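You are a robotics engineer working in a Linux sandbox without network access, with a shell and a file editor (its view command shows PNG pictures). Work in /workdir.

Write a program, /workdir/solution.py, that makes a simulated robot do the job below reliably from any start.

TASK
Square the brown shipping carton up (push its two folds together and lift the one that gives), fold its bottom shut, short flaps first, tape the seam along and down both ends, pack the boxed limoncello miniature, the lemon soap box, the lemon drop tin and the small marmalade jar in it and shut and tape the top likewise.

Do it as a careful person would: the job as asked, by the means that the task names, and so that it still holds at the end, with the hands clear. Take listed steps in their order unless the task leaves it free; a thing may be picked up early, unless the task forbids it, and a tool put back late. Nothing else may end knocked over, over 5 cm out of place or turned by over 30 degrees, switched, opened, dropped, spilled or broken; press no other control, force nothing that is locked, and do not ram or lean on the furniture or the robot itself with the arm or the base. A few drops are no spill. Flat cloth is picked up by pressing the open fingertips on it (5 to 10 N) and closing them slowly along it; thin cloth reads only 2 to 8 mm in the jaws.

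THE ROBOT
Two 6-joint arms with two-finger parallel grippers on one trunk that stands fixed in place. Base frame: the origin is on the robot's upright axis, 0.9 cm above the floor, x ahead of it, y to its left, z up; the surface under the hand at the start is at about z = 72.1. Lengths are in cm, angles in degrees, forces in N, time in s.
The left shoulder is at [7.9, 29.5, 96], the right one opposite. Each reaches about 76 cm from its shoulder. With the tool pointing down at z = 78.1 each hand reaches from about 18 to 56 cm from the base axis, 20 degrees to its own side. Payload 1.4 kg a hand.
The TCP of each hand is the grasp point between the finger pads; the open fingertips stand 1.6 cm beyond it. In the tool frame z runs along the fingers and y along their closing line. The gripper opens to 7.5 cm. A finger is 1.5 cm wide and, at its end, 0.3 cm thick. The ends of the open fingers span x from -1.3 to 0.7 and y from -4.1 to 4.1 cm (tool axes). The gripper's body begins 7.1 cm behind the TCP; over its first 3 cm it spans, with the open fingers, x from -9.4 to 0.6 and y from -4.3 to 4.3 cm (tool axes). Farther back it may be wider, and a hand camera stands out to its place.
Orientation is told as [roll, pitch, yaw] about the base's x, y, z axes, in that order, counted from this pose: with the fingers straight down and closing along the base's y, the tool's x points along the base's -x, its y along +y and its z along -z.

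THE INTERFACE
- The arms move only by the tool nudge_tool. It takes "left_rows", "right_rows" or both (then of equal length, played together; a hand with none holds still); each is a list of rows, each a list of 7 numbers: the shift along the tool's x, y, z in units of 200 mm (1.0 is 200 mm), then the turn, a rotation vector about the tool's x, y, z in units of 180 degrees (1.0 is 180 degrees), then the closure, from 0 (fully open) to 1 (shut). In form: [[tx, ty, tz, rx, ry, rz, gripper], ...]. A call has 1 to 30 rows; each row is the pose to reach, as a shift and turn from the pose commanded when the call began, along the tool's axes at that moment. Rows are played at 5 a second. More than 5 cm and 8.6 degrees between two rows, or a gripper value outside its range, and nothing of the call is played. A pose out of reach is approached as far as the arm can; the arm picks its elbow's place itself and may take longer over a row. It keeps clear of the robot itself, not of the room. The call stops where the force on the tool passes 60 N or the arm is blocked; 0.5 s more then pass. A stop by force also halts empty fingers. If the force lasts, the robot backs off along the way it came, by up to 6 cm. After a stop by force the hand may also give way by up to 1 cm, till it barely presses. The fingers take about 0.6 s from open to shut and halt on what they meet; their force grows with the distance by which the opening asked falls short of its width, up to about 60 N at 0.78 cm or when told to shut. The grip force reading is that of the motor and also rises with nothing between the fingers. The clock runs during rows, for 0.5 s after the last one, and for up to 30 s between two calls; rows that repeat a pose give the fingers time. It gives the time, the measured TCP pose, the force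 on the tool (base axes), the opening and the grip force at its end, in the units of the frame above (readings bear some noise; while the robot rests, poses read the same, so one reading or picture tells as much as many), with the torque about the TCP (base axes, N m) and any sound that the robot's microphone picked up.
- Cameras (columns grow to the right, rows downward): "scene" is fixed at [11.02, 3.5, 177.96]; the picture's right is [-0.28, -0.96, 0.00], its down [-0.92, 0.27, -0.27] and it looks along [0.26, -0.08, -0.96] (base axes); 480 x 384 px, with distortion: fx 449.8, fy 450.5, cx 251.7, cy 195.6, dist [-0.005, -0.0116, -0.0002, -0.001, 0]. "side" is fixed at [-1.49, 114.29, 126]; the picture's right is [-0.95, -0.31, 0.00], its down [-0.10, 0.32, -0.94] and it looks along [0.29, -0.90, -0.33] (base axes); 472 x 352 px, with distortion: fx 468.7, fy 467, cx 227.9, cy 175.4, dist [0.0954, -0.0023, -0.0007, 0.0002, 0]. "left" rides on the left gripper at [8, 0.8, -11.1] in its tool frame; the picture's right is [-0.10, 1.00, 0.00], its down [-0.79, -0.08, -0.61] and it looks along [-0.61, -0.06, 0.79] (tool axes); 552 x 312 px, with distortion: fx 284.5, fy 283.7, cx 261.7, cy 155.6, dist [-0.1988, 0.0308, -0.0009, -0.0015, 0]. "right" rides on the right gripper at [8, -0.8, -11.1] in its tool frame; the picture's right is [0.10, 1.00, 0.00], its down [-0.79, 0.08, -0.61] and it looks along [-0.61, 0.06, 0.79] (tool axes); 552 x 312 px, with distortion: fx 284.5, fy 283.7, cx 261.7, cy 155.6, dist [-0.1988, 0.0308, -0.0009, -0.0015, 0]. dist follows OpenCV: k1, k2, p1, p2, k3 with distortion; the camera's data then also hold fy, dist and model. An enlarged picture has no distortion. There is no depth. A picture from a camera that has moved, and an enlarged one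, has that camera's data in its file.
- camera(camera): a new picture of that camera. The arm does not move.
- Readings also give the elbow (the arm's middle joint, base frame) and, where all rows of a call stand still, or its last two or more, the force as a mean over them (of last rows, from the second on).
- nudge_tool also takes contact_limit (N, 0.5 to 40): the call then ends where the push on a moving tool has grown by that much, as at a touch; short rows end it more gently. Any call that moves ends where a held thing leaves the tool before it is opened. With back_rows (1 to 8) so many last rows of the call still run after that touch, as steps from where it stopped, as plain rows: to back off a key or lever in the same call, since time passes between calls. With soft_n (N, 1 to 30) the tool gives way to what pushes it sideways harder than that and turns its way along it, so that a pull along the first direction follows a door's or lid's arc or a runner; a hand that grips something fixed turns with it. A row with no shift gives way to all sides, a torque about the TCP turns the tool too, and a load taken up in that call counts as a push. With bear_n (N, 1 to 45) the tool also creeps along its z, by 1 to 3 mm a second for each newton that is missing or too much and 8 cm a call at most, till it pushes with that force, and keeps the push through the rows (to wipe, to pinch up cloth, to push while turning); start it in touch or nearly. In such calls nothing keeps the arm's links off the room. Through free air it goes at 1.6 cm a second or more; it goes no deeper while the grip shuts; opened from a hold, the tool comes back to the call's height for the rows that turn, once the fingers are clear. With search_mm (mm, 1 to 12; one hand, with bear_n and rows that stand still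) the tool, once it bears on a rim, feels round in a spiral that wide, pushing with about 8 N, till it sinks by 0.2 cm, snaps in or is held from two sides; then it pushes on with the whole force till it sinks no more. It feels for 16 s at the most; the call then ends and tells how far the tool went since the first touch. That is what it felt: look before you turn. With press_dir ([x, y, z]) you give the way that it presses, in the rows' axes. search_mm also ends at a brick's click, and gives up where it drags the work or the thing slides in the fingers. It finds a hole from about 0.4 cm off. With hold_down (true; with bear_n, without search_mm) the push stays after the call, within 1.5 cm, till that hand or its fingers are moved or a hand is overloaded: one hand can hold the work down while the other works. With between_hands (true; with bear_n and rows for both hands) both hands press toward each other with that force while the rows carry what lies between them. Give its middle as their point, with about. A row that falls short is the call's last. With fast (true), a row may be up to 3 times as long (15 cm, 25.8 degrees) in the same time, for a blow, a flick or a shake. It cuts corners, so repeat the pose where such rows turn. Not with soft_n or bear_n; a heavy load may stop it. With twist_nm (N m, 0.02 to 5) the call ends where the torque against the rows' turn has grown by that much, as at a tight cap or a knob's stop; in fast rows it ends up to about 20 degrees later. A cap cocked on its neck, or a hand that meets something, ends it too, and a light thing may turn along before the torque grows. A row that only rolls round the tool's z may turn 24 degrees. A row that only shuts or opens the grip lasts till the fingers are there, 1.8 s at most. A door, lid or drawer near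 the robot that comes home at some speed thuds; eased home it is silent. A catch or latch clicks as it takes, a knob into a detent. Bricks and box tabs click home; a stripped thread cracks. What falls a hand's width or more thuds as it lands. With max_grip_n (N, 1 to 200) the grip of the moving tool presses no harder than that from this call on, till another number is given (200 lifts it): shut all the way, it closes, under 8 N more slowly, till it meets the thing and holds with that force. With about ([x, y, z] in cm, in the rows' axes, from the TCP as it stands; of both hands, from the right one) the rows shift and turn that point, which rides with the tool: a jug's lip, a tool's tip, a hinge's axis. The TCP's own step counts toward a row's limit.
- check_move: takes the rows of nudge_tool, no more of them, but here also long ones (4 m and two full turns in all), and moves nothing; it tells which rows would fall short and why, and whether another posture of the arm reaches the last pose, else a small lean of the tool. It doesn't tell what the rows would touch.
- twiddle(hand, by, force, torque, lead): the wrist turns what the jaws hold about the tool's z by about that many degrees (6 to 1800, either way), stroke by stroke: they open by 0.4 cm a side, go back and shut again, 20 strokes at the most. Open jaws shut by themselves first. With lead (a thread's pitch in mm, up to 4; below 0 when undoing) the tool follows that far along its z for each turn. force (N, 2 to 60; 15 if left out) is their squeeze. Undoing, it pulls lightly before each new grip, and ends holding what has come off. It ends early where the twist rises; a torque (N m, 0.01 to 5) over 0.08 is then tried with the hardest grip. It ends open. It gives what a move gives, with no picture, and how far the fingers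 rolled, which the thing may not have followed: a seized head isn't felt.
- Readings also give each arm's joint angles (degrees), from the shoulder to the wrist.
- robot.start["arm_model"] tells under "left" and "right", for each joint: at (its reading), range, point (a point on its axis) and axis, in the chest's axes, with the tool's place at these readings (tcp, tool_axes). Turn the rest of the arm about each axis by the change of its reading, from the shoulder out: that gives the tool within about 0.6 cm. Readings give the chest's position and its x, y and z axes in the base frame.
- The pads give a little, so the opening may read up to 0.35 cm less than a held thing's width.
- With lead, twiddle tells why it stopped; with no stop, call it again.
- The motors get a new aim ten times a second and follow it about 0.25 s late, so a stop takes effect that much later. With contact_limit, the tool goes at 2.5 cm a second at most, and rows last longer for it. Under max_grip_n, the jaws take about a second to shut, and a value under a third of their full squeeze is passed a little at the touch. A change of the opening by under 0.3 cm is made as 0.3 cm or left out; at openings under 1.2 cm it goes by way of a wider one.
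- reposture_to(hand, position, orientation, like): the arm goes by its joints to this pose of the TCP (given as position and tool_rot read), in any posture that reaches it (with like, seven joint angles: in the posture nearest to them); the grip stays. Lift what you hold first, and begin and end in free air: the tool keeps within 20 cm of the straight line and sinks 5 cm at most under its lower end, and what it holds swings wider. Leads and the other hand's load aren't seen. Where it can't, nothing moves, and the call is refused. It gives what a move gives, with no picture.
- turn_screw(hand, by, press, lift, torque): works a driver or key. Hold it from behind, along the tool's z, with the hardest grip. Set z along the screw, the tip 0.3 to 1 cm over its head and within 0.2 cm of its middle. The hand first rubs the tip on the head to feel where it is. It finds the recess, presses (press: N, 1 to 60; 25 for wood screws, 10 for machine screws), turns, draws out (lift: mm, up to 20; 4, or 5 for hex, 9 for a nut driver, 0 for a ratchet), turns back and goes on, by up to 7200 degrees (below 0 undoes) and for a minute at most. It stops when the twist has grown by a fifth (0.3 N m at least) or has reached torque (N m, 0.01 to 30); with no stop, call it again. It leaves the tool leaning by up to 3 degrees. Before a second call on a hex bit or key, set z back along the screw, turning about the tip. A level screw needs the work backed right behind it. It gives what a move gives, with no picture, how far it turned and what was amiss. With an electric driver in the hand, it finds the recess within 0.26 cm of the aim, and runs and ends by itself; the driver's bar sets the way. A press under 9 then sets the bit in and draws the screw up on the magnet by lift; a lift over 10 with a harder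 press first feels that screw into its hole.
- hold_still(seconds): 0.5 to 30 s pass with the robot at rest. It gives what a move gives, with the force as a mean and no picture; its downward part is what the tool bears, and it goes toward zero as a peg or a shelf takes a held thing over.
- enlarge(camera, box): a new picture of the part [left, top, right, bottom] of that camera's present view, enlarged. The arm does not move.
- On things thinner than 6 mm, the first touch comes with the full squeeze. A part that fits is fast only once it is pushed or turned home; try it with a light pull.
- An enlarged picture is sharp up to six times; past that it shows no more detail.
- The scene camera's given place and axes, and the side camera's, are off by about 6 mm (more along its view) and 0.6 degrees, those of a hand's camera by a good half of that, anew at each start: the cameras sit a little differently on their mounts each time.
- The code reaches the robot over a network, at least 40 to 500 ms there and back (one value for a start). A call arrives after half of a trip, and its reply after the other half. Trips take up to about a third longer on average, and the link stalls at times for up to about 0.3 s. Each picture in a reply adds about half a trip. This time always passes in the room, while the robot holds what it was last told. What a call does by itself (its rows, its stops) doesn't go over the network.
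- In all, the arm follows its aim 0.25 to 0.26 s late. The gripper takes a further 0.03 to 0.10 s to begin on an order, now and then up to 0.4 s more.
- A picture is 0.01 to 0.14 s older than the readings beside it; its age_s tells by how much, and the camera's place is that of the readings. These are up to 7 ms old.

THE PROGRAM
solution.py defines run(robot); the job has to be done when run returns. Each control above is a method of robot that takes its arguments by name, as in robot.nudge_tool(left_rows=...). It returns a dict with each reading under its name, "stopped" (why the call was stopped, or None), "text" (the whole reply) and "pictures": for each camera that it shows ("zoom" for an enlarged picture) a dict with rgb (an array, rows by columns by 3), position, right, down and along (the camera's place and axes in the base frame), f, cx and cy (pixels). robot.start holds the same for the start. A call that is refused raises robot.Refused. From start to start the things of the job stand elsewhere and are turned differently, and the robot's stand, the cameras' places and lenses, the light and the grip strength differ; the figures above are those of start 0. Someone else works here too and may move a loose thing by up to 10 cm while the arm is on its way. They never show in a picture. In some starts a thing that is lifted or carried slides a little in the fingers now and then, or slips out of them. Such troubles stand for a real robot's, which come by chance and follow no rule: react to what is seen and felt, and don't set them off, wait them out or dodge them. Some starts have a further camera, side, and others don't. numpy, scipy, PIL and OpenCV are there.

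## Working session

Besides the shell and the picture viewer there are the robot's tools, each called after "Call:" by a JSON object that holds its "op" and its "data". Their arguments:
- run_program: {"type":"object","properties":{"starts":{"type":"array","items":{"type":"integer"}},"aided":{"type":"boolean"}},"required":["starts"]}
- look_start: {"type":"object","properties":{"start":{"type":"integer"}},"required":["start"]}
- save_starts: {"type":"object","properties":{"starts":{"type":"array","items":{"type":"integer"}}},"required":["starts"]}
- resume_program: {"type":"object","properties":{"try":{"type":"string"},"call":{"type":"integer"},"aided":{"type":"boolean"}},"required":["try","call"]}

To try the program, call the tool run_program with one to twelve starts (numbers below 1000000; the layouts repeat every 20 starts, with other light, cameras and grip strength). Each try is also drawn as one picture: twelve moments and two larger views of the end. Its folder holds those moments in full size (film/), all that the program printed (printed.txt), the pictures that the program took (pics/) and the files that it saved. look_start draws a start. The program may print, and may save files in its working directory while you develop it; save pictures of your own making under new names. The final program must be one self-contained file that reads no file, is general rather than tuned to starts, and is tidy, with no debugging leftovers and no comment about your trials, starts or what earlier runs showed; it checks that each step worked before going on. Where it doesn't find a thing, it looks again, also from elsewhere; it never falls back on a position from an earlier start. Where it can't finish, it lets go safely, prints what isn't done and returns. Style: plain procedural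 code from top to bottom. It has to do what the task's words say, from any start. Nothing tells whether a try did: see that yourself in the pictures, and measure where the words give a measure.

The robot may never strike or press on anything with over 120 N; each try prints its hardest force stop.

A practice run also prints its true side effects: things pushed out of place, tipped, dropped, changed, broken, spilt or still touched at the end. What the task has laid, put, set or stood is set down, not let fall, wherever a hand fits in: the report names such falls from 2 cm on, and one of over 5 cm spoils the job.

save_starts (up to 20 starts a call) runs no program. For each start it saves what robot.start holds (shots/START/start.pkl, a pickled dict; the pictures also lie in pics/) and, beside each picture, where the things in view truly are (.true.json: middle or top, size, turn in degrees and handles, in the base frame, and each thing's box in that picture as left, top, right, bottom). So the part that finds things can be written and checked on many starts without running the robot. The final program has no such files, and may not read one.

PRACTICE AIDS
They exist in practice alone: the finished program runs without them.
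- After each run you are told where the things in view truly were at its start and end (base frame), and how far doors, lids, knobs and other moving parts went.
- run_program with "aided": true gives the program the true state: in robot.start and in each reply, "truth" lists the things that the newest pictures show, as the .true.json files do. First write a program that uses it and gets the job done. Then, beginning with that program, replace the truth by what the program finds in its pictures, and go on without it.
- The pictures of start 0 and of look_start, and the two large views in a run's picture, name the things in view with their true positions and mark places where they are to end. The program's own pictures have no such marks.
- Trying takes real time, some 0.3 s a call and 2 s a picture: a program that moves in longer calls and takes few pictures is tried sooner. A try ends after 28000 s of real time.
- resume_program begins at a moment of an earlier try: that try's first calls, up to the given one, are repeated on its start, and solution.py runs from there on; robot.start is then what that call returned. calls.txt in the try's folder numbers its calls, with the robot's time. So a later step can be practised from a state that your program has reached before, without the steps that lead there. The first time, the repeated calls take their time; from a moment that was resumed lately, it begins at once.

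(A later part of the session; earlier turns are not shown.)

```bash
cd /workdir; cat src/base.py src/plan.py
```

```text
import itertools
import math

import cv2
import numpy as np
from scipy import ndimage, optimize
from scipy.spatial.transform import Rotation

HANDS = ('left', 'right')
SIDE = {'left': 1.0, 'right': -1.0}
FEET = {hand: np.array([6, 30 * SIDE[hand], 96]) for hand in HANDS}
UP = np.array([0.0, 0.0, 1.0])
FINGERS_DOWN = np.diag([-1.0, 1.0, -1.0])
FULL_GAP, BENCH_HEIGHT = 7.5, 72.6
S = {}


class Failed(Exception):
    """A step could not be done."""


class Slipped(Failed):
    """What a hand held has left it."""


# ---------------------------------------------------------------- poses

def vec(*a):
    return np.array(a, float)


def unit(v):
    v = np.asarray(v, float)
    return v / (np.linalg.norm(v) + 1e-12)


def rot(axis, degrees):
    return cv2.Rodrigues(unit(axis) * math.radians(degrees))[0]


def rotvec(R):
    return np.degrees(Rotation.from_matrix(R).as_rotvec())


def from_rotvec(v):
    return cv2.Rodrigues(np.radians(np.asarray(v, float)))[0]


def pose(p=(0, 0, 0), R=np.eye(3)):
    """A 4 x 4 pose, or a stack of them."""
    T = np.zeros(np.broadcast_shapes(np.shape(p)[:-1], np.shape(R)[:-2]) + (4, 4))
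    T[..., :3, :3], T[..., :3, 3], T[..., 3, 3] = R, p, 1
    return T


def inv(T):
    return pose(-T[:3, :3].T @ T[:3, 3], T[:3, :3].T)


def at(T, p):
    return np.asarray(p, float) @ T[:3, :3].T + T[:3, 3]


def shifted(T, d):
    return pose(T[:3, 3] + d, T[:3, :3])


def turned(T, point, axis, degrees):
    R = rot(axis, degrees)
    return pose(point + R @ (T[:3, 3] - point), R @ T[:3, :3])


def axes(z, x):
    """Rotation whose z is given and whose x is as near as possible to the given one."""
    z = unit(z)
    x = unit(np.asarray(x, float) - z * np.dot(x, z))
    return np.column_stack([x, np.cross(z, x), z])


def down(yaw=0.0):
    return rot(UP, yaw) @ FINGERS_DOWN


def heading(v):
    return math.degrees(math.atan2(v[1], v[0]))


def toward(degrees):
    return vec(math.cos(math.radians(degrees)), math.sin(math.radians(degrees)), 0)


def wrap(a, period=360.0):
    return (a + period / 2) % period - period / 2


def between(A, B, t):
    return pose(A[:3, 3] * (1 - t) + B[:3, 3] * t, A[:3, :3] @ from_rotvec(t * rotvec(A[:3, :3].T @ B[:3, :3])))


def apart(A, B):
    return np.linalg.norm(A[:3, 3] - B[:3, 3]), np.linalg.norm(rotvec(A[:3, :3].T @ B[:3, :3]))


# ---------------------------------------------------------------- the arms

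JOINT_RANGE = np.array([[-148, 173], [-88, 118], [24, 175], [-88, 88], [2, 178], [-118, 118]], float)
UPPER_ARM, FOREARM, ELBOW_OFFSET, WRIST_LINK = 26.4, 25.22, 13.76, 7.4
JOINT_STIFFNESS = vec(80, 80, 80, 10, 10, 10)
MOST_LAG, MOST_GIVE = vec(4, 4, 4, 12, 12, 8), 32
TIP = vec(0.5, 0, 1.6)
SAG = vec(0, 2.5, 0.3, 4.5, 3, 0)
WRIST_IN_TOOL = vec(-4.4, 0, -16.63)


def solve_arm(hand, T):
    """Joint angles, the least room to a joint's end (degrees) and points of the arm, for one tool pose or many."""
    side, foot = SIDE[hand], FEET[hand]
    x, y, z = T[..., :3, 0], T[..., :3, 1], T[..., :3, 2]
    wrist = T[..., :3, 3] + T[..., :3, :3] @ WRIST_IN_TOOL
    azimuth = np.arctan2(wrist[..., 1] - foot[1], wrist[..., 0] - foot[0])
    out = np.stack([np.cos(azimuth), np.sin(azimuth), 0 * azimuth], -1)
    across = np.stack([-out[..., 1], out[..., 0], out[..., 2]], -1)

    def way(angle):
        return out * np.sin(angle)[..., None] + UP * np.cos(angle)[..., None]

    lean = np.arcsin(np.clip((z * across).sum(-1), -1, 1))
    pitch = np.arctan2((z * out).sum(-1), z[..., 2]) % (2 * math.pi)
    shoulder = foot + 2 * out
    bend = wrist - WRIST_LINK * way(pitch)
    r, h = ((bend - shoulder) * out).sum(-1), bend[..., 2] - foot[2]
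    span = np.hypot(r, h)
    knee = np.arccos(np.clip((span ** 2 - UPPER_ARM ** 2 - FOREARM ** 2) / (2 * UPPER_ARM * FOREARM), -1, 1))
    lift = np.arctan2(r, h) - np.arctan2(FOREARM * np.sin(knee), UPPER_ARM + FOREARM * np.cos(knee))
    back = way(pitch + math.pi / 2)
    roll = np.arctan2((back * y).sum(-1), (back * x).sum(-1))
    knee = knee + math.radians(ELBOW_OFFSET)
    q = np.degrees(np.stack([-side * azimuth, lift, knee, pitch - lift - knee, math.pi / 2 + side * lean, side * roll], -1))
    ends = JOINT_RANGE + np.abs(S['offsets'][hand])[:, None] * (1, -1)
    room = np.minimum(np.minimum(q - ends[:, 0], ends[:, 1] - q).min(-1), 6 * (UPPER_ARM + FOREARM - span))
    elbow = shoulder + UPPER_ARM * way(lift)
    crook = elbow + 6 * way(lift + knee - math.pi / 2) + 3 * way(lift + knee)
    return q, room, np.stack([shoulder, elbow, crook, bend, bend - 5.5 * back, wrist - 6 * back, wrist], -2)


ARM_CHAIN = np.array([(1 - t) * np.eye(7)[a] + t * np.eye(7)[b] for a, b, ts in (
    (0, 1, (0.4, 0.6, 0.8, 1)), (2, 3, (0, 0.2, 0.4, 0.6, 0.8, 1)), (4, 5, (0.3, 1)), (5, 6, (1,))) for t in ts])
ARM_RADII = vec(3.8, 3.8, 4, 4.8, 4.2, 3.6, 3.4, 3.4, 3.6, 4.2, 3, 3.7, 3.5)
PLATE = (pose((4, 0, 82.2)), vec(12, 42, 3.3))


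FINGER = np.array([(0.45, 1.4, 0.2), (0.3, 0, 0.3), (-1, 0, 0.3), (-1.8, -0.9, 0.4), (0.1, -1.8, 0.55), (-2.6, -1.8, 0.55), (-0.1, -2.8, 0.7),
                   (-3.6, -2.8, 0.7), (-0.3, -3.8, 0.9), (-2.3, -3.8, 0.9), (-4.6, -3.8, 0.9), (-6.3, -5, 1), (-0.5, -6, 1.2), (-3, -6, 1.2),
                   (-5.6, -6, 1.2), (-8.2, -6.2, 1.2)])
PALM = 2 * len(FINGER)


def hand_balls(hand, opening):
    """Balls (tool frame, with radius) that cover the hand: the fingers from their tips on, then from PALM on the rest."""
    balls = [(x, s * (opening / 2 + 0.8 * r), z, r) for x, z, r in FINGER for s in (1, -1)]
    balls += [(x, y, -7.8, 1.2) for x in (-0.5, -4.4, -8.3) for y in (-3.4, 0, 3.4)]
    balls += [(-4.4, 0, -10.5, 3.1), (-4.4, 0, -13.5, 3.1), (-8, 0, -9.8, 1.6)]
    balls += [(x, 0.8 * SIDE[hand], -12.4, r) for x, r in ((1, 0.9), (3.5, 0.9), (6, 0.9), (9, 2.0))]
    return np.array(balls)


def arm_balls(hand, T, opening, held=None):
    """Room to the joints' ends, and middles and radii of balls that cover hand, load and arm."""
    _, room, points = solve_arm(hand, T)
    local = hand_balls(hand, opening)
    if held is not None:
        local = np.vstack([local, held])
    middles = local[:, :3] @ np.swapaxes(T[..., :3, :3], -1, -2) + T[..., None, :3, 3]
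    return room, np.concatenate([middles, ARM_CHAIN @ points], -2), np.r_[local[:, 3], ARM_RADII]


def ball_distances(a, b):
    return np.sqrt(np.abs((a ** 2).sum(-1)[..., None] + (b ** 2).sum(-1)[..., None, :] - 2 * a @ np.swapaxes(b, -1, -2).copy()))


def arms_apart(left, right):
    (_, ours, radii), (_, theirs, _) = arm_balls('left', left, S['gap']['left']), arm_balls('right', right, S['gap']['right'])
    return (ball_distances(ours, theirs) - radii - radii[:, None]).min((-2, -1))


def box_distance(points, box):
    """How far points are outside a box (pose, half sizes); inside it, below zero."""
    T = np.asarray(box[0], points.dtype)[..., None, :3, :]
    x, y, z = (points[..., k] - T[..., k, 3] for k in range(3))
    a, b, c = (np.abs(x * T[..., 0, k] + y * T[..., 1, k] + z * T[..., 2, k]) - float(box[1][k]) for k in range(3))
    return np.sqrt(np.maximum(a, 0) ** 2 + np.maximum(b, 0) ** 2 + np.maximum(c, 0) ** 2) + np.minimum(np.maximum(np.maximum(a, b), c), 0)


def tool_pose(hand, q):
    """The tool pose at these joint angles, for one set or many."""
    side = SIDE[hand]
    q = np.radians(q)[..., None]
    out = np.cos(q[..., 0, :]) * vec(1, 0, 0) - side * np.sin(q[..., 0, :]) * vec(0, 1, 0)
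    across = np.cross(UP, out)
    upper, fore, link = [out * np.sin(a) + UP * np.cos(a) for a in (
        q[..., 1, :], q[..., 1:3, :].sum(-2) - math.radians(ELBOW_OFFSET), q[..., 1:4, :].sum(-2))]
    wrist = FEET[hand] + 2 * out + UPPER_ARM * upper + FOREARM * fore + WRIST_LINK * link
    z = link * np.sin(q[..., 4, :]) - side * across * np.cos(q[..., 4, :])
    back = np.cross(across, link)
    x = back * np.cos(q[..., 5, :]) - side * np.cross(z, back) * np.sin(q[..., 5, :])
    R = np.stack([x, np.cross(z, x), z], -1)
    return pose(wrist - R @ WRIST_IN_TOOL, R)


def eased(hand, T):
    """The poses, with the fingers tilted away from the shoulder as far as it takes to reach them with room to spare."""
    out = (T[..., :3, 3] - FEET[hand]) * vec(1, 1, 0)
    axis = np.cross(out, UP) / np.linalg.norm(out, axis=-1, keepdims=True)
    for _ in range(5):
        tilt = np.clip(0.5 * (9 - solve_arm(hand, T)[1]), 0, 6)[..., None] * axis
        T = pose(T[..., :3, 3], Rotation.from_rotvec(tilt.reshape(-1, 3), degrees=True).as_matrix().reshape(T[..., :3, :3].shape) @ T[..., :3, :3])
    return T


def jacobian(hand, q, point):
    """How far a point of the tool moves (m) for a radian of each joint."""
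    T = tool_pose(hand, q[..., None, :] + np.eye(7, 6) * math.degrees(1e-3))
    places = T[..., :3, :3] @ point + T[..., :3, 3]
    return (places[..., :6, :] - places[..., 6:, :]) * 10


def corrected(hand, T, sense=1):
    """The true pose for one that the motors read; with sense -1, the reverse."""
    q = solve_arm(hand, T)[0]
    return tool_pose(hand, q + sense * (S['offsets'][hand] - SAG * jacobian(hand, q, vec(-3, 0, -10))[..., 2]))


def within_range(hand, q):
    return tool_pose(hand, np.clip(q, *(JOINT_RANGE + (np.abs(S['offsets'][hand]) + 2)[:, None] * (1, -1)).T))


def off_plate(hand, T):
    _, middles, radii = arm_balls(hand, T, S['gap'][hand])
    return (box_distance(middles, PLATE) - radii).min(-1) >= 1.8


def reachable(hand, T):
    return (solve_arm(hand, T)[1] >= 1) & off_plate(hand, T)


def within_reach(hand, path):
    """The nearest poses that the arm can take."""
    T = np.array(path)
    for _ in range(7):
        T[:, 2, 3] += 0.5 * ~off_plate(hand, T)
        T = within_range(hand, solve_arm(hand, T)[0])
    if np.abs(T - path).max() > 4 or not reachable(hand, T).all():
        print('   unreachable', *[(fm(T[:3, 3]), fm(solve_arm(hand, T)[0], 0), '%.0f' % solve_arm(hand, T)[1]) for T in path if not reachable(hand, T)][-1:])  #dev
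        raise Failed('the %s hand cannot reach where it should go' % hand)
    return T


def utmost(hand, T, *pushes):
    """The aim under which the soft arm, held at T, exerts as much as it can of these (force, point of the tool) pairs; and that share."""
    q = solve_arm(hand, T)[0]
    give = np.degrees(sum(jacobian(hand, q, point) @ push for push, point in pushes) / JOINT_STIFFNESS)
    whole = np.linalg.norm([give[..., 1:4].sum(-1), np.abs(give[..., 0]) + np.abs(give[..., 4]), give[..., 5]], axis=0)
    share = MOST_GIVE / np.maximum(np.maximum(whole, 1.3 * np.abs(give).max(-1)), MOST_GIVE)
    while True:
        aim = within_range(hand, q + share[..., None] * give)
        too_much = (share > 0) & ~reachable(hand, aim)
        if not too_much.any():
            return aim, share
        share = np.maximum(share - 0.1 * too_much, 0)


def pressing(hand, T, *pushes):
    return utmost(hand, T, *pushes)[0]


def note(reply):
    """Keeps the readings of a reply."""
    if 'left_position' in reply:
        S['reading'] = reply
    S['heard'] = S.get('heard', '') + str(reply.get('heard') or '')
    return reply


def read_pose(hand):
    r = S['reading']
    turn = Rotation.from_euler('xyz', r[hand + '_tool_rot'], degrees=True).as_matrix()
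    return pose(r[hand + '_position'], turn @ FINGERS_DOWN)


def measured(hand):
    return corrected(hand, read_pose(hand))


def gap(hand):
    return S['reading'][hand + '_finger_gap']


def force(hand):
    return np.array(S['reading'][hand + '_force'], float)


def falls_short(reply):
    return 'short by' in reply['text']


def take_bearings(hand):
    """Makes the pose that a hand is in its commanded pose."""
    try:
        note(S['robot'].reposture_to(hand=hand, position=S['reading'][hand + '_position'], orientation=S['reading'][hand + '_tool_rot']))
    except S['robot'].Refused as refusal:
        print('The', hand, 'arm stays as it is:', refusal)


def play(paths, gaps=None, **options):
    """Plays tool poses (base frame, five a second)."""
    count = max(len(p) for p in paths.values())
    gaps = {hand: (gaps or {}).get(hand, S['gap'][hand]) for hand in paths}
    paths = {hand: within_reach(hand, path)[np.minimum(np.arange(count), len(path) - 1)] for hand, path in paths.items()}
    for first in range(0, count, 30):
        aims, rows = {hand: path[first:first + 30] for hand, path in paths.items()}, {}
        for hand, aim in aims.items():
            steps = inv(S['sent'][hand]) @ corrected(hand, aim, -1)
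            closure = np.full(len(aim), np.clip(1 - gaps[hand] / FULL_GAP, 0, 1))
            rows[hand + '_rows'] = np.column_stack([steps[:, :3, 3] / 20, rotvec(steps[:, :3, :3]) / 180, closure]).tolist()
        if arms_apart(*(aims.get(hand, S['aim'][hand]) for hand in HANDS)).min() < 8 and falls_short(S['robot'].check_move(**rows)):
            raise Failed('the arms would meet')
        for hand, aim in aims.items():
            S['aim'][hand], S['sent'][hand], S['gap'][hand] = aim[-1], corrected(hand, aim[-1], -1), gaps[hand]
        reply = note(S['robot'].nudge_tool(**rows, **options))
        if reply['stopped'] or falls_short(reply):
            for hand in paths:
                S['aim'][hand], S['sent'][hand] = measured(hand), read_pose(hand)
                if not reply['stopped']:
                    take_bearings(hand)
            if 'left the tool' not in reply['text']:
                raise Failed('a hand met something')
            if any(S['held'][hand] is not None for hand in paths):
                raise Slipped('a thing slipped out of the fingers')
            return move(4, 20, wait=2, **{hand: path[-1] for hand, path in paths.items()})


def move(speed=15.0, turn_speed=40.0, gaps=None, wait=0, options=None, **goals):
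    """Takes one hand or both together along straight lines through the given poses."""
    goals = {hand: g if isinstance(g, list) else [g] for hand, g in goals.items()}
    paths = {hand: [] for hand in goals}
    last = {hand: S['aim'][hand] for hand in goals}
    for k in range(max(len(g) for g in goals.values())):
        ends = {hand: g[min(k, len(g) - 1)] for hand, g in goals.items()}
        lengths = [apart(last[hand], ends[hand]) for hand in goals]
        n = max(1, *(math.ceil(max(d * 5 / speed, a * 5 / turn_speed) - 1e-6) for d, a in lengths))
        for hand in goals:
            paths[hand] += [between(last[hand], ends[hand], (i + 1) / n) for i in range(n)]
        last = ends
    for hand in goals:
        paths[hand] += [last[hand]] * wait
    play(paths, gaps, **(options or {}))


def follow(speed=6.0, **paths):
    """Goes through the poses one by one, each time aiming ahead by as much as the soft joints last fell short."""
    lag = {hand: np.zeros(6) for hand in paths}
    for step in zip(*paths.values()):
        move(speed, **{hand: within_range(hand, solve_arm(hand, T)[0] + lag[hand]) for hand, T in zip(paths, step)})
        for hand in paths:
            lag[hand] = np.clip(solve_arm(hand, S['aim'][hand])[0] - solve_arm(hand, measured(hand))[0], -MOST_LAG, MOST_LAG)


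def grip(wait=3, options=None, **gaps):
    play({hand: [S['aim'][hand]] * wait for hand in gaps}, gaps, **(options or {}))


def release(hand, opening, way_out):
    """Lets the arm go slack, so that it won't jump, then opens the jaws and draws the hand away."""
    move(speed=6, **{hand: between(S['aim'][hand], measured(hand), 0.8)})
    grip(options={'max_grip_n': 200}, **{hand: min(opening, FULL_GAP)})
    S['held'][hand] = None
    move(speed=8, **{hand: list(way_out)})


def begin(robot):
    S.clear()
    S['robot'] = robot
    note(robot.start)
    S['offsets'] = {hand: np.zeros(6) for hand in HANDS}
    S['mounts'] = {camera: np.eye(4) for camera in HANDS + ('scene',)}
    S['sent'] = {hand: read_pose(hand) for hand in HANDS}
    S['aim'] = {hand: measured(hand) for hand in HANDS}
    S['gap'] = {hand: FULL_GAP for hand in HANDS}
    S['held'] = {hand: None for hand in HANDS}
    S['things'], S['poses'], S['sizes'], S['folds'], S['table'] = {}, {}, {}, {}, BENCH_HEIGHT

# ---------------------------------------------------------------- the carton's shape

LENGTH, WIDTH, HEIGHT, BOARD, FLAP = 22.0, 15.0, 10.1, 0.35, 7.55
WALLS = ('front', 'right', 'back', 'left')
ENDS = {'bottom': -1, 'top': 1}


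def panels(K, angle=90.0, folds=None):
    """Boxes (pose, half sizes) of walls and flaps. K is the carton's middle: x along the long walls, y to its top."""
    half = WIDTH / 2 * vec(math.cos(math.radians(angle)), 0, math.sin(math.radians(angle)))
    corners = [vec(x * LENGTH / 2, 0, 0) + s * half for x, s in ((-1, -1), (1, -1), (1, 1), (-1, 1))]
    boxes = {}
    for i, wall in enumerate(WALLS):
        a, b = corners[i], corners[(i + 1) % 4]
        span, height = np.linalg.norm(b - a) / 2, HEIGHT / 2 - BOARD * (i % 2)
        W = K @ pose((a + b) / 2, axes(np.cross(b - a, (0, 1, 0)), b - a)) @ pose((0, 0, -BOARD / 2))
        boxes[wall] = (W, vec(span, height, BOARD / 2))
        for end, s in ENDS.items():
            hinge = W @ pose((0, s * height, 0), rot((s, 0, 0), (folds or {}).get((wall, end), 0.0)))
            boxes[wall, end] = (hinge @ pose((0, s * FLAP / 2, 0)), vec(span - BOARD, FLAP / 2, BOARD / 2))
    return boxes


# ---------------------------------------------------------------- keeping clear

def other(hand):
    return HANDS[hand == 'left']


def clearance(hand, T, opening=None, boxes=None, touching=False, partner=True, handled=()):
    """Room to the joints' ends and distance to all that is known, for a stack of tool poses; fingers may meet handled boxes."""
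    room, middles, radii = arm_balls(hand, T, S['gap'][hand] if opening is None else opening, S['held'][hand])
    if boxes is None:
        boxes = [box for thing in S['things'].values() for box in thing]
    middles = np.moveaxis(np.ascontiguousarray(np.moveaxis(middles, -1, 0), np.float32), 0, -1)
    free = middles[..., 2] - float(S['table'])
    for box in boxes:
        free = np.minimum(free, box_distance(middles, box))
    if touching:
        free[..., :PALM] = (free[..., :PALM] - radii[:PALM]) * np.repeat(8 / (1.8 - FINGER[:, 1]), 2) + radii[:PALM]
        free[..., :2] = 9
    for box in handled:
        free[..., PALM:] = np.minimum(free[..., PALM:], box_distance(middles[..., PALM:, :], box) + 1)
    free = np.minimum(free, box_distance(middles, PLATE) - 1.5)
    for place in FEET.values():
        foot = box_distance(middles[..., :-len(ARM_RADII), :], (pose(place - 4 * UP), vec(6, 6, 8)))
        free[..., :-len(ARM_RADII)] = np.minimum(free[..., :-len(ARM_RADII)], foot - 1.5)
    if partner is not False:
        mate = other(hand)
        _, theirs, sizes = arm_balls(mate, measured(mate) if partner is True else partner, S['gap'][mate], S['held'][mate])
        free = np.minimum(free, (ball_distances(middles, np.float32(theirs)) - sizes).min(-1) - 3)
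    return room, (free - radii).min(-1)


def joint_line(hand, a, b, step=3.5, turn_step=8.0):
    """Tool poses along a straight line between two sets of joint angles."""
    T = tool_pose(hand, np.linspace(a, b, 13))
    shift = np.linalg.norm(np.diff(T[:, :3, 3], axis=0), axis=1).max()
    turn = np.linalg.norm(rotvec(T[1:, :3, :3] @ np.swapaxes(T[:-1, :3, :3], 1, 2)), axis=1).max()
    return tool_pose(hand, np.linspace(a, b, 2 + int(12 * max(shift / step, turn / turn_step)))[1:])


def route(hand, start, goal, margin=3.0):
    """Tool poses of a clear way between two poses, by up to two stations."""
    ends = np.array([start, goal])
    a, b = solve_arm(hand, ends)[0]
    end_room = clearance(hand, ends)[1] - 0.3

    def clear(p, q):
        T = joint_line(hand, p, q, 2.0, 5.0)
        away = np.linalg.norm(T[:, None, :3, 3] - ends[:, :3, 3], axis=-1)
        return (clearance(hand, T)[1] >= np.minimum(margin, (end_room + 0.2 * away).min(1))).all()

    def length(*way):
        return sum(np.linalg.norm((p - q) * vec(1, 1, 0.7, 0.4, 0.4, 0.25), axis=-1) for p, q in zip(way, way[1:]))

    way = [a, b]
    if not clear(a, b):
        dice = np.random.default_rng(0)
        stations = a + (b - a) * dice.random((900, 1)) + dice.normal(size=(900, 6)) * dice.uniform(4, 35, (900, 1))
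        stations = np.clip(stations, JOINT_RANGE[:, 0] + vec(5, 5, 30, 5, 8, 5), JOINT_RANGE[:, 1] - 8)
        T = tool_pose(hand, stations)
        stations = stations[(clearance(hand, T)[1] > margin) & (np.abs(solve_arm(hand, T)[0] - stations).max(1) < 1)]
        firsts, lasts = [], []
        for q in stations[np.argsort(length(a, stations, b))]:
            first, last = clear(a, q), clear(q, b)
            ways = [[a, q, b]] if first and last else [[a, q, p, b] for p in lasts[:5] if first] + [[a, p, q, b] for p in firsts[:5] if last]
            way = next((w for w in ways if len(w) == 3 or clear(w[1], w[2])), None)
            if way:
                break
            firsts, lasts = firsts + [q] * int(first), lasts + [q] * int(last)
        else:
            if margin < 1:
                raise Failed('no clear way for the %s hand' % hand)
            return route(hand, start, goal, margin - 1.5)
    return [T for p, q in zip(way, way[1:]) for T in joint_line(hand, p, q)]


def travel(hand, goal, opening=None):
    """Takes a hand through free air to a pose."""
    room, free = clearance(hand, goal, opening)
    if room < -15 or free < -1.5:
        raise Failed('the %s hand cannot reach where it should go' % hand)
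    before = S['gap'][hand]
    S['gap'][hand] = max(before, opening or 0)
    play({hand: route(hand, S['aim'][hand], goal) + [goal]}, {hand: before if opening is None else opening})


def slanted(azimuths, leans, rolls):
    """All hand rotations with the fingers leaning so far from straight down toward these headings, and so rolled."""
    grid = np.stack(np.meshgrid(azimuths, -np.asarray(leans, float), rolls, indexing='ij'), -1).reshape(-1, 3)
    return Rotation.from_euler('ZYZ', grid, degrees=True).as_matrix() @ FINGERS_DOWN


def placed(points, R, spot=TIP):
    """Tool poses that put a spot of the hand at these points; for a stack of rotations, one row of poses for each."""
    R = R[:, None] if R.ndim == 3 else R
    return pose(np.asarray(points, float) - R @ np.asarray(spot, float), R)


def merits(hand, paths, bonus=0.0, enough=2.5, **settings):
    """How well each of these paths (paths x poses x 4 x 4) keeps clear of things and of the joints' ends."""
    room = solve_arm(hand, paths)[1].min(1)
    able = room > 3
    free = np.full(len(paths), -99.0)
    if able.any():
        free[able] = clearance(hand, paths[able], **settings)[1].min(1)
    least = np.minimum(free, room / 6)
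    return np.minimum(least, enough) + 3 * np.minimum(least - 0.5, 0) + 0.05 * np.minimum(free, 6) + 0.01 * np.minimum(room, 30) + bonus


def choose(hand, paths, bonus=0.0, enough=2.5, **settings):
    """Which of these paths is the best, and its merit."""
    merit = merits(hand, paths, bonus, enough, **settings)
    k = np.argmax(merit)
    dbg_choice(hand, paths[k], settings)  #dev
    return k, merit[k]


def pairs_apart(lefts, rights, opening):
    """The least distance between the two arms, for each of the left paths with each of the right; the fingers may come nearer."""
    (_, ours, radii), (_, theirs, _) = arm_balls('left', lefts, opening), arm_balls('right', rights, opening)
    radii, theirs = np.float32(radii - 0.8 * (np.arange(len(radii)) < PALM)), np.float32(theirs)
    return np.array([(ball_distances(balls, theirs) - (radii + radii[:, None])).reshape(len(rights), -1).min(1) for balls in np.float32(ours)])


def choose_pair(paths, bonus, enough=1.5, **settings):
    """The best two paths to be played together, one of each hand's."""
    best = {}
    for hand in HANDS:
        merit = merits(hand, paths[hand], bonus[hand], enough, partner=False, **settings)
        order = np.argsort(-merit)[:max(1, np.sum(merit > merit.max() - 4))]
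        order = order[np.unique(np.geomspace(1, len(order), 70).astype(int) - 1)]
        best[hand] = paths[hand][order], merit[order]
    free = pairs_apart(best['left'][0], best['right'][0], settings['opening'])
    total = best['left'][1][:, None] + best['right'][1] + np.minimum(free, 5) + 3 * np.minimum(free - 3.5, 0)
    pair = {hand: best[hand][0][k] for hand, k in zip(HANDS, np.unravel_index(total.argmax(), total.shape))}
    for h in HANDS: dbg_choice(h, pair[h], dict(settings, partner=False))  #dev
    if S.get('verbose', 0) > 1: print('   apart %.1f' % arms_apart(*pair.values()).min())  #dev
    return pair
```

```bash
cd /workdir; cat src/tape.py; sed -n '/^def park/,$p' src/find.py; cat tools/dry.py tools/lg.py tools/lq.py tools/build.py
```

```text
# ---------------------------------------------------------------- the tape gun

ROLLER, ROLLER_RADIUS, GUN_WEIGHT, GUN_MIDDLE = vec(10.6, -6.15, 2.9), 1.2, 4.7, vec(-1, -0.5, 2.5)
GUN_BALLS = np.array([(*(2.8 * toward(a))[:2], 2.9, 3.1) for a in range(0, 360, 45)] + [(x, -2.75, 2.9, 1.8) for x in (-11, -14, -17.3)]
                     + [(6.5, -3.5, 2.9, 2.2)])
GUN_HANDLE, HOLD, END_WALL, LEG = 2.2, 28, (LENGTH + BOARD) / 2 + ROLLER_RADIUS, 5.8
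GUN_GRIP = placed((-7.2, -2.75, 0.9), rot((0, 1, 0), -20) @ down(180))


def gun_at(point, way, pitch):
    """The gun's pose with its roller at a point, heading this way, its handle tilted forward from upright."""
    R = axes(np.cross(UP, way), -UP * math.cos(math.radians(pitch)) - way * math.sin(math.radians(pitch)))
    return placed(point, R, ROLLER)


def swing_gun(goal, wary):
    """Takes the gun by its handle from behind and slides it over the bench."""
    G = S['poses']['gun']
    grips = [placed((x, -2.75, 1.2 + abs(tilt) / 30), rot((0, 1, 0), -lean) @ rot((1, 0, 0), tilt) @ down()) for x in (-9, -12) for lean in range(0, 51, 10)
             for tilt in range(-28, 29, 7)]
    way = [shifted(G, 7 * UP)] + [between(G, goal, t) for t in np.linspace(0, 1, 5)] + [shifted(goal, 7 * UP)]
    paths = np.array(way) @ np.array(grips)[:, None]
    paths[:, (0, -1)] = eased('right', paths[:, (0, -1)])
    path = list(paths[choose('right', paths, -4 * np.abs(paths[:, 1, 2, 1]), 2, opening=6, boxes=boxes_but('gun'), touching=True)[0]])
    travel('right', path[0], 6)
    if wary and not see_close('right', 'gun'):
        return
    move(right=path[1], speed=6, wait=1)
    grip(right=0, wait=7, options={'max_grip_n': 14})
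    rise = (measured('right')[2, 3] - path[1][2, 3]) * UP
    if abs(gap('right') - GUN_HANDLE) < 0.6 and rise[2] < 2:
        follow(right=[shifted(T, rise + UP) for T in path[1:-1] + path[-2:-1]] + [shifted(path[-2], rise)])
        note_thing('gun', goal)
    release('right', 6, [eased('right', shifted(measured('right'), 6 * UP))])


def bearing(G, push=(0, 0, 0)):
    """The right hand's aim that holds the gun in this pose and pushes so with its roller."""
    return pressing('right', G @ GUN_GRIP, (GUN_WEIGHT * UP, at(inv(GUN_GRIP), GUN_MIDDLE)), (push, at(inv(GUN_GRIP), ROLLER)))


def gun_move():
    """The least shift and turn of the gun after which the right hand can take its handle with the camera to the front."""
    G = S['poses']['gun']
    moves = grid_of(range(-24, 5, 2), range(-12, 13, 2), range(-70, 81, 10))
    places = bench_pose((*G[:2, 3], heading(G[:3, 0])) + moves)
    room = room_for(places, GUN_BALLS[:, :3], 1 - np.minimum(GUN_BALLS[:, 0], 0), 'gun')
    bonus = np.minimum(room - 5, 0) - np.linalg.norm(moves * (1, 1, 0.08), axis=1) / 20 - 0.4 * moves.any(1)
    paths = np.stack([places @ pose(rise * UP) @ GUN_GRIP for rise in (0, 8)], 1)
    k = choose('right', paths, bonus, 2.2, opening=7, boxes=boxes_but('gun'), touching=True, partner=False)[0]
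    if S.get('verbose') and moves[k].any(): print('   gun move', moves[k], 'room %.1f' % room[k])  #dev
    return moves[k].any(), places[k]


def take_gun():
    for attempt in range(6):
        see_thing('gun')
        needed, G = gun_move()
        if needed:
            swing_gun(G, attempt < 2)
            continue
        travel('right', shifted(G, 7 * UP) @ GUN_GRIP, 7)
        if attempt > 2 or see_close('right', 'gun'):
            move(right=G @ GUN_GRIP, speed=6, wait=2)
            grip(right=0, wait=5)
            print('   gun grip', gap('right'))  #dev
            if abs(gap('right') - GUN_HANDLE) < 0.6:
                del S['things']['gun']
                S['held']['right'] = np.column_stack([at(inv(GUN_GRIP), GUN_BALLS[:, :3]), GUN_BALLS[:, 3]])
                return move(right=[bearing(shifted(G, z * UP)) for z in (1, 7)], speed=8, wait=2)
            release('right', 7, [shifted(G, 7 * UP) @ GUN_GRIP])
    raise Failed('the tape gun cannot be taken')


def put_gun_back():
    for attempt in range(4):
        see_thing('gun')
        distance, angle = apart(S['poses']['gun'], S['gun home'])
        if distance < 2.5 and angle < 15:
            return
        swing_gun(S['gun home'], attempt < 1)
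    raise Failed('the tape gun is not back in its place')


def lay_gun():
    """Lays the gun back where it was taken."""
    G = S['poses']['gun']
    travel('right', bearing(shifted(G, 7 * UP)))
    move(right=[bearing(shifted(G, 0.5 * UP)), G @ GUN_GRIP], speed=3, wait=2)
    release('right', 7, [shifted(G, 7 * UP) @ GUN_GRIP])
    note_thing('gun', G)


def gun_over(end, ahead, rise):
    """The gun's pose with its roller so far along the seam from the middle, and so far above it."""
    return gun_at(seam_point(end, -ahead, rise), -S['carton'][:3, 0], np.interp(ahead, (-12, -7, 10.5, 12), (13, 18, 44, 54)))


def roller_now():
    return at(measured('right') @ inv(GUN_GRIP), ROLLER)


def rips_heard():
    """The tape rips every two centimetres or so as it comes off the roll, and snaps when it is cut."""
    return S['heard'].split('snap')[0].count('rip')


def roll(end, first, last, normal):
    """Presses the roller on a face of the carton and rolls it to a place or over the face's edge; counts the rips of the tape."""
    before, miss, depths = rips_heard(), np.zeros(3), []
    for place in np.linspace(first, last, 2 + int(math.dist(first, last) / 1.4)):
        G, near_edge = gun_over(end, *place), place[0] == -END_WALL and place[1] > -1.5
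        move(right=bearing(shifted(G, miss), -(5 if near_edge else 8) * normal), speed=4, wait=1)
        short = at(G, ROLLER) - roller_now()
        depths.append(short @ normal)
        miss = np.clip(miss + 0.6 * (short - normal * depths[-1]), -2.5, 2.5)
        if near_edge and depths[-1] > np.median(depths) + 0.6:
            break
    return rips_heard() - before


def best_hold(end, holds, bonus, stations, opening):
    """Of these poses, the one in which the left hand presses best while the gun passes these stations."""
    mates = np.array([gun_over(end, *station) @ GUN_GRIP for station in stations])
    shut = (S['carton'], S['angle'], {**S['folds'], **{(wall, end): 90 for wall in WALLS}})
    merit = merits('left', holds[:, None].repeat(len(mates), 1), bonus, opening=opening, touching=True, partner=mates, **surroundings([shut]))
    best = np.argsort(-merit)[:400]
    aims, share = utmost('left', holds[best], (-HOLD * UP, TIP))
    k = np.argmax(merit[best] + 3 * share + 3 * np.minimum(arms_apart(aims[:, None], mates).min(1) - 6.5, 0))
    if S.get('verbose'): print('   hold %.1f share %.2f aim %.1f real %.1f' % (merit[best[k]] - bonus[best[k]], share[k], arms_apart(aims[k], mates).min(), 3 + clearance('left', holds[[best[k]] * len(mates)], opening, [], partner=mates)[1].min()), fm(solve_arm('left', holds[best[k]])[0], 0))  #dev
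    return holds[best[k]], shut


def hold_shut(end):
    """The open fingers of the left hand, one on either side of the seam, press both long flaps down."""
    K = S['carton']
    turns = np.array([rot(UP, spin) @ rot(K[:3, 2], lean) @ axes(-UP, side * K[:3, 0]) for side in (1, -1) for lean in range(-50, 51, 5)
                      for spin in (0, -12, 12)])
    holds = placed([seam_point(end, along, 0.2) for along in (-3, -4.5)], turns).reshape(-1, 4, 4)
    bonus = -2 * holds[:, 2, 2] - np.abs(holds[:, :3, 1] @ K[:3, 0]) + np.tile((0.3, 0), len(turns))
    T, shut = best_hold(end, holds, bonus, [(-END_WALL, 1.2), (-7, 1.2)], FULL_GAP)
    travel('left', eased('left', shifted(T, 9 * UP)), FULL_GAP)
    move(speed=4, left=eased('left', shifted(T, 4 * UP)))
    for push in (7, 14, 21, HOLD):
        height = np.clip(at(measured('left'), TIP)[2] - at(T, TIP)[2] - 2, 0, 2)
        move(speed=5, wait=1, left=pressing('left', shifted(T, height * UP), (-push * UP, TIP)))
    note_carton(*shut)
    return T


def hold_aside(end):
    """The closed fingers of the left hand press the carton down beside the way of the gun."""
    spots = [seam_point(end, along) + 6 * np.cross(UP, S['carton'][:3, 0]) for along in (-5, -2, 1, 4)]
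    holds = placed(spots, slanted(range(-170, -49, 8), range(20, 69, 8), range(0, 360, 15))).reshape(-1, 4, 4)
    T = best_hold(end, holds, -2 * holds[:, 2, 2], ((-7, 1.2), (-3, 1.2), (2, 1.2), (7, 1.2), (12, 1.2), (12.5, -5)), 0.1)[0]
    travel('left', eased('left', shifted(T, 3 * UP)), 0.1)
    move(left=[T] + [pressing('left', T, (-push * UP, TIP)) for push in (8, HOLD)], speed=5, wait=2)
    return T


def cutting(end, tilt):
    """The gun's pose at the end of its run, tilted on to its blade."""
    G = gun_over(end, END_WALL, -LEG)
    return turned(G, at(G, ROLLER), np.cross(UP, S['carton'][:3, 0]), tilt)


def tape_seam(end):
    """Runs the gun up one end wall, along the seam and down the other wall, and cuts the tape; tells whether all of it took."""
    hold, way, top = hold_shut(end), -S['carton'][:3, 0], ROLLER_RADIUS
    travel('right', bearing(gun_over(end, -END_WALL - 3, -4)))
    S['heard'] = ''
    move(right=bearing(gun_over(end, -END_WALL, -LEG)), speed=4)
    first_leg = roll(end, (-END_WALL, -LEG), (-END_WALL, top), -way)
    roll(end, (np.clip((roller_now() - S['carton'][:3, 3]) @ way + 0.6, -10.2, -7.2), top), (-7, top), UP)
    move(left=[hold, shifted(hold, 4 * way + 6 * UP)], speed=8)
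    hold = hold_aside(end)
    seam = roll(end, (-6, top), (10.4, top), UP)
    below_edge = min(roller_now()[2] - seam_point(end, 0, top)[2], 0) - 2
    corner = (10.6, top), (END_WALL, top), (END_WALL + 0.7, 0), (END_WALL + 0.4, below_edge)
    move(right=[bearing(gun_over(end, *place)) for place in corner], speed=4)
    last_leg = roll(end, (END_WALL, below_edge), (END_WALL, -LEG), way)
    for tilt in (26, 32, 38):
        move(right=[bearing(cutting(end, a), -4 * way) for a in (0, tilt)], speed=4, turn_speed=15, wait=2)
        if 'snap' in S['heard']:
            break
    move(right=[bearing(shifted(cutting(end, tilt), back * way)) for back in (0, 4)], speed=4)
    move(left=[hold, eased('left', shifted(hold, 5 * UP))], speed=8)
    print('   tape', first_leg, seam, last_leg, 'snap' in S['heard'], tilt)  #dev
    return min(first_leg, last_leg) >= 2 and seam >= 6 and 'snap' in S['heard']


def tape_shows(end):
    """Whether the seam is of a warmer colour than the flaps beside it, all along."""
    view = look('scene', S['carton'][:3, 3])
    spots = at(S['carton'], grid_of(np.linspace(-9, 9, 9), ENDS[end] * HEIGHT / 2, (-6, -5, 5, 6, -0.5, 0, 0.5)))
    warmth = sample(view['warmth'], project(view, spots)[0]).reshape(9, -1)
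    print('   seam', fm(np.median(warmth[:, 4:], 1) - np.median(warmth[:, :4], 1), 1))  #dev
    return (np.median(warmth[:, 4:], 1) - np.median(warmth[:, :4], 1) > 0.08).all()
def park(*hands):
    for hand in hands:
        T = tool_pose(hand, vec(-25, -25, 85, 70, 90, 0))
        if apart(T, S['aim'][hand])[0] > 3:
            travel(hand, T)


def calibrate():
    """Looks at the flat carton from many postures, to learn where the hands and cameras truly are."""
    for _ in range(3):
        K, views = S['carton'], []
        for hand in HANDS:
            views += [look_from(hand, T) for T in viewpoints(hand, K[:3, 3], 9)]
            park(hand)
        views.append(see_flat_carton(on_bench(K[:3, 3]), 15))
        if np.linalg.norm(apart(K, S['carton']) / vec(0.4, 1.5)) < 1:
            break
    for reaches in ((45, 20, 8, 3, 2), (6, 3, 2, 2)):
        K = adjust(K, views, reaches)
    S['aim'] = {hand: corrected(hand, S['sent'][hand]) for hand in HANDS}
    note_carton(K, FLAT_ANGLE)
import os,sys,traceback
os.environ['PARTS']='base plan see spot find survey square handle tape close pack main dev'
exec(open('/workdir/tools/lib.py').read()); exec(open('/workdir/tools/sim.py').read())
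def see_carton(*a,**k):
    park(*HANDS)
    d=S.pop('did','')
    if d.startswith('carry') and V: say('   ',d)
_tp=taping_place
def taping_place(e):
    p=_tp(e); say(fm(p,0),'%.1f/%.0f'%CAND[-1][2:4],end=' '); return p
_tr=transfer
def transfer(hand,name,place,start,end,wary):
    G=S['poses'][name]; R=G[:3,:3].T@start[:3,:3]
    b=[x for k,t in S['things'].items() if k!=name for x in t]
    m=[merits(hand,raised(hand,T[None],r),enough=1.5,opening=o,boxes=b,touching=True,partner=False)[0] for T,r,o in ((start,(0,3,7),7.5),(end,(0,5,10),GOODS[name][1]+1))]
    if os.environ.get('P'): say('%s.%s(%.1f %.1f p%.0f t%.0f)'%(name[:3],hand[0],*m,math.degrees(math.atan2(R[2,0],-R[2,2])),math.degrees(math.asin(R[2,1]))),end=' ')
    return _tr(hand,name,place,start,end,wary)
def see_close(*a): return True
def see_thing(n): park(*HANDS)
_gap=gap
def gap(hand):
    f=sys._getframe(1)
    return GOODS[f.f_locals['name']][1] if f.f_code.co_name=='transfer' else GUN_HANDLE if f.f_code.co_name in ('take_gun','swing_gun') else _gap(hand)
say=print; V=int(os.environ.get('V',0))
if not V: print=nothing
for s in map(int,sys.argv[1:]):
    world(s); S['gun home']=S['poses']['gun']; S['verbose']=V; t=time.time()
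    C=bench_frame(); note_carton(*opened(bench_pose(squaring_place(vec(*C[:2,3],heading(C[:3,0])))[0]),90)); err=''
    for st in STEPS[2:]:
        try: st[1](*st[2:])
        except Exception as e:
            err='FAILED '+repr(e)+' < '.join('%s:%d'%(f.name,f.lineno) for f in traceback.extract_tb(e.__traceback__)[:0:-1]); break
    say(s,'%.0fs'%(time.time()-t),S['robot'].n,' '.join('%s.%s(%.1f,%.0f)'%(w,h[0],f,r) for w,h,f,r in LOG if (f<0.4-0.8*(w=='bend') or r<7) and w!='squaring_hands'),err,flush=True)
"""lg.py RUN FROM TO: tips (measured, aim, force) in the carton frame of the last sight before FROM"""
exec(open('/workdir/tools/lib.py').read())
import glob
d=glob.glob('/workdir/runs/%s*'%sys.argv[1])[0]; a0,b0=int(sys.argv[2]),int(sys.argv[3])
f=[f for f in sorted(glob.glob(d+'/sight_*.pkl')) if int(f[-8:-4])>a0][0]
load(15); S.update(pickle.load(open(f,'rb'))[2]); K=S['carton']
for n,r,a in pickle.load(open(d+'/log.pkl','rb')):
  if a0<=n<=b0:
    note(r); print(n,' | '.join(fm(at(inv(K)@measured(h),TIP))+fm(at(inv(K)@a[h],TIP))+fm(force(h)@K[:3,:3],0) for h in HANDS))
    if n==b0: print([fm((inv(K)@measured(h))[:3,[0,2]].T,2) for h in HANDS])
"""lq.py RUN FROM TO hand: tip, joint lag"""
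exec(open('/workdir/tools/lib.py').read())
d=glob.glob('/workdir/runs/%s'%sys.argv[1])[0]; a0,b0=int(sys.argv[2]),int(sys.argv[3]); h=HANDS[sys.argv[4]=='r']
f=[f for f in sorted(glob.glob(d+'/sight_*.pkl')) if int(f[-8:-4])>a0][0]
load(15); S.update(pickle.load(open(f,'rb'))[2])
for n,r,a in pickle.load(open(d+'/log.pkl','rb')):
  if a0<=n<=b0:
    note(r); q=solve_arm(h,measured(h))[0]; print(n,fm(at(measured(h),TIP)-S['table']*UP),fm(at(a[h],TIP)-S['table']*UP),'F',fm(force(h),0),'q',fm(q,0),'lag',fm(solve_arm(h,a[h])[0]-q,0),gap(h))
"""build.py exp/x.py [checkpoint.pkl]: solution.py = library + experiment"""
import sys,base64,zlib,re
exp=open(sys.argv[1]).read()
m=re.match(r'#use (.*)',exp)
parts=m.group(1).split() if m else ['base','dev']
out=''.join(open(f'/workdir/src/{p}.py').read()+'\n' for p in parts)
import pickle
def slim(f):
    s,t,n=pickle.load(open('/workdir/runs/'+f+'.pkl','rb')); s['reading']={'clock':s['reading']['clock']}; print(f,'call',n); return pickle.dumps((s,t,n))
state=repr([base64.b64encode(zlib.compress(slim(f))).decode() for f in sys.argv[2:]])
out+=f'STATE = {state}\n'+exp
compile(out,'solution.py','exec')
open('/workdir/solution.py','w').write(out)
```

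```bash
cd /workdir; cut -c1-200 runs/082_start7/log.txt | head -70
```

```text
[190] carry r 0.8 2-8 to (49 -3 -113): (47 -3 -99) a89  sh0.87 | a90 
[208] carry r 0.8 2-9 to (47 -3 -114): (52 -5 -113) a83  sh0.52 WIDE16 | a82 ft=6
[228] carry r 0.3 0-9 to (44 -15 -53): (44 -16 -53) a81  sh0.50 WIDE9 | a81 ft=6
[247] bend: (44 -15 -57) a86 (31 28) sh0.62 WIDE3 | a86 ft=6 lb=27 rb=28
   check every row is in reach
[285] pair (16 16): (45 -15 -57) a86 (47 44) sh0.67 | a87 bt=8 ft=6 lb=43 rb=43
[330] pair (1 0): (45 -15 -62) a92 (67 75) sh0.60 WIDE3 | a92 bt=9 lb=84 rb=73
[339] crease r 2.1/2.1: (45 -15 -61) a87  sh0.67 WIDE2 | a87 bt=8 lb=115
[346] crease r 2.0/2.1: (45 -15 -61) a87  sh0.63 | a87 bt=8 rb=93
[376] pair (6): (45 -15 -61) a87 (49 -1) sh0.76 | a87 bb=-1 bt=7 fb=49
[414] pair (8): (44 -15 -60) a87 (48 48) sh0.73 | a87 bb=47 bt=9 fb=48
CHECKPOINT 3 call 415 clock 898.9
   gun move [-2.  2. 30.] room 10.9
   close gun 0.55 (-0.5 -0.5) 2
   close gun 0.63 (0.5 0.0) 1
   gun grip 2.18
   hold 2.9 share 0.77 aim 11.8 real 5.8 (47 34 82 20 81 -9)
   hold -5.0 share 0.83 aim 1.3 real 2.1 (28 39 87 5 35 -20)
   check right hand would fall short: row 2, 3, 4 (row 2: the arm would meet the other arm; short by 1.0 cm and 1.0 degrees; no clear posture reaches the last pose from here; it does with the tool tur
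Trouble: the arms would meet
   FAILED [474] play:326 < move:356 < roll:1759 < tape_seam:1823 < tape_end:1924
   [485] heard: snap
[491] take_stock: (46 -14 -68) a87  sh0.74 | a87 bt=7
   gun move [-2.  2. 10.] room 6.3
   close gun 0.48 (-0.3 -0.7) 3
   close gun 0.61 (0.5 0.0) 0
   gun grip 2.19
   hold 3.0 share 0.86 aim 12.1 real 6.3 (43 39 70 34 74 -20)
   hold -19.4 share 0.77 aim -2.8 real -1.5 (28 41 82 7 52 18)
   check right hand would fall short: row 1, 2, 3, 4 (row 1: the arm would meet the other arm; short by 0.7 cm and 1.0 degrees; no clear posture reaches the last pose from here; it does with the tool 
Trouble: the arms would meet
   FAILED [551] play:326 < move:356 < roll:1759 < tape_seam:1823 < tape_end:1924
   check left hand would fall short: row 1, 2, 3, 4, 5, 6, 7, 8, 9, 10, 11 (row 1: the arm would meet the other arm; short by 0.6 cm and 1.0 degrees; no clear posture reaches the last pose from here; 
Trouble: the arms would meet
   FAILED [553] play:326 < move:356 < release:374 < let_go:2123
   check left hand would fall short: row 1, 2, 3, 4, 5, 6, 7, 8, 9, 10, 11 (row 1: the arm would meet the other arm; short by 0.6 cm and 1.0 degrees; no clear posture reaches the last pose from here; 
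Trouble: the arms would meet
   FAILED [555] play:326 < move:356 < release:374 < let_go:2123
   seek gun scene 0.05 (55.2 -19.9 73.0) 126 0.0 6
   [561] heard: thud
   seek gun right 0.09 (46.5 -36.1 73.0) -140 0.0 6
   seek gun right 0.09 (55.8 -22.3 73.0) -106 3.0 6
   seek gun right 0.09 (48.2 -41.4 73.0) 113 4.0 6
Trouble: the gun is not to be seen
   FAILED [570] seek:1016 < see_thing:1021 < take_gun:1703 < tape_end:1923
[582] take_stock: (46 -14 -68) a86  sh0.71 | a87 bt=9
Not done: tape the bottom, pack the goods, fold the top shut, tape the top, put the tape gun back
```

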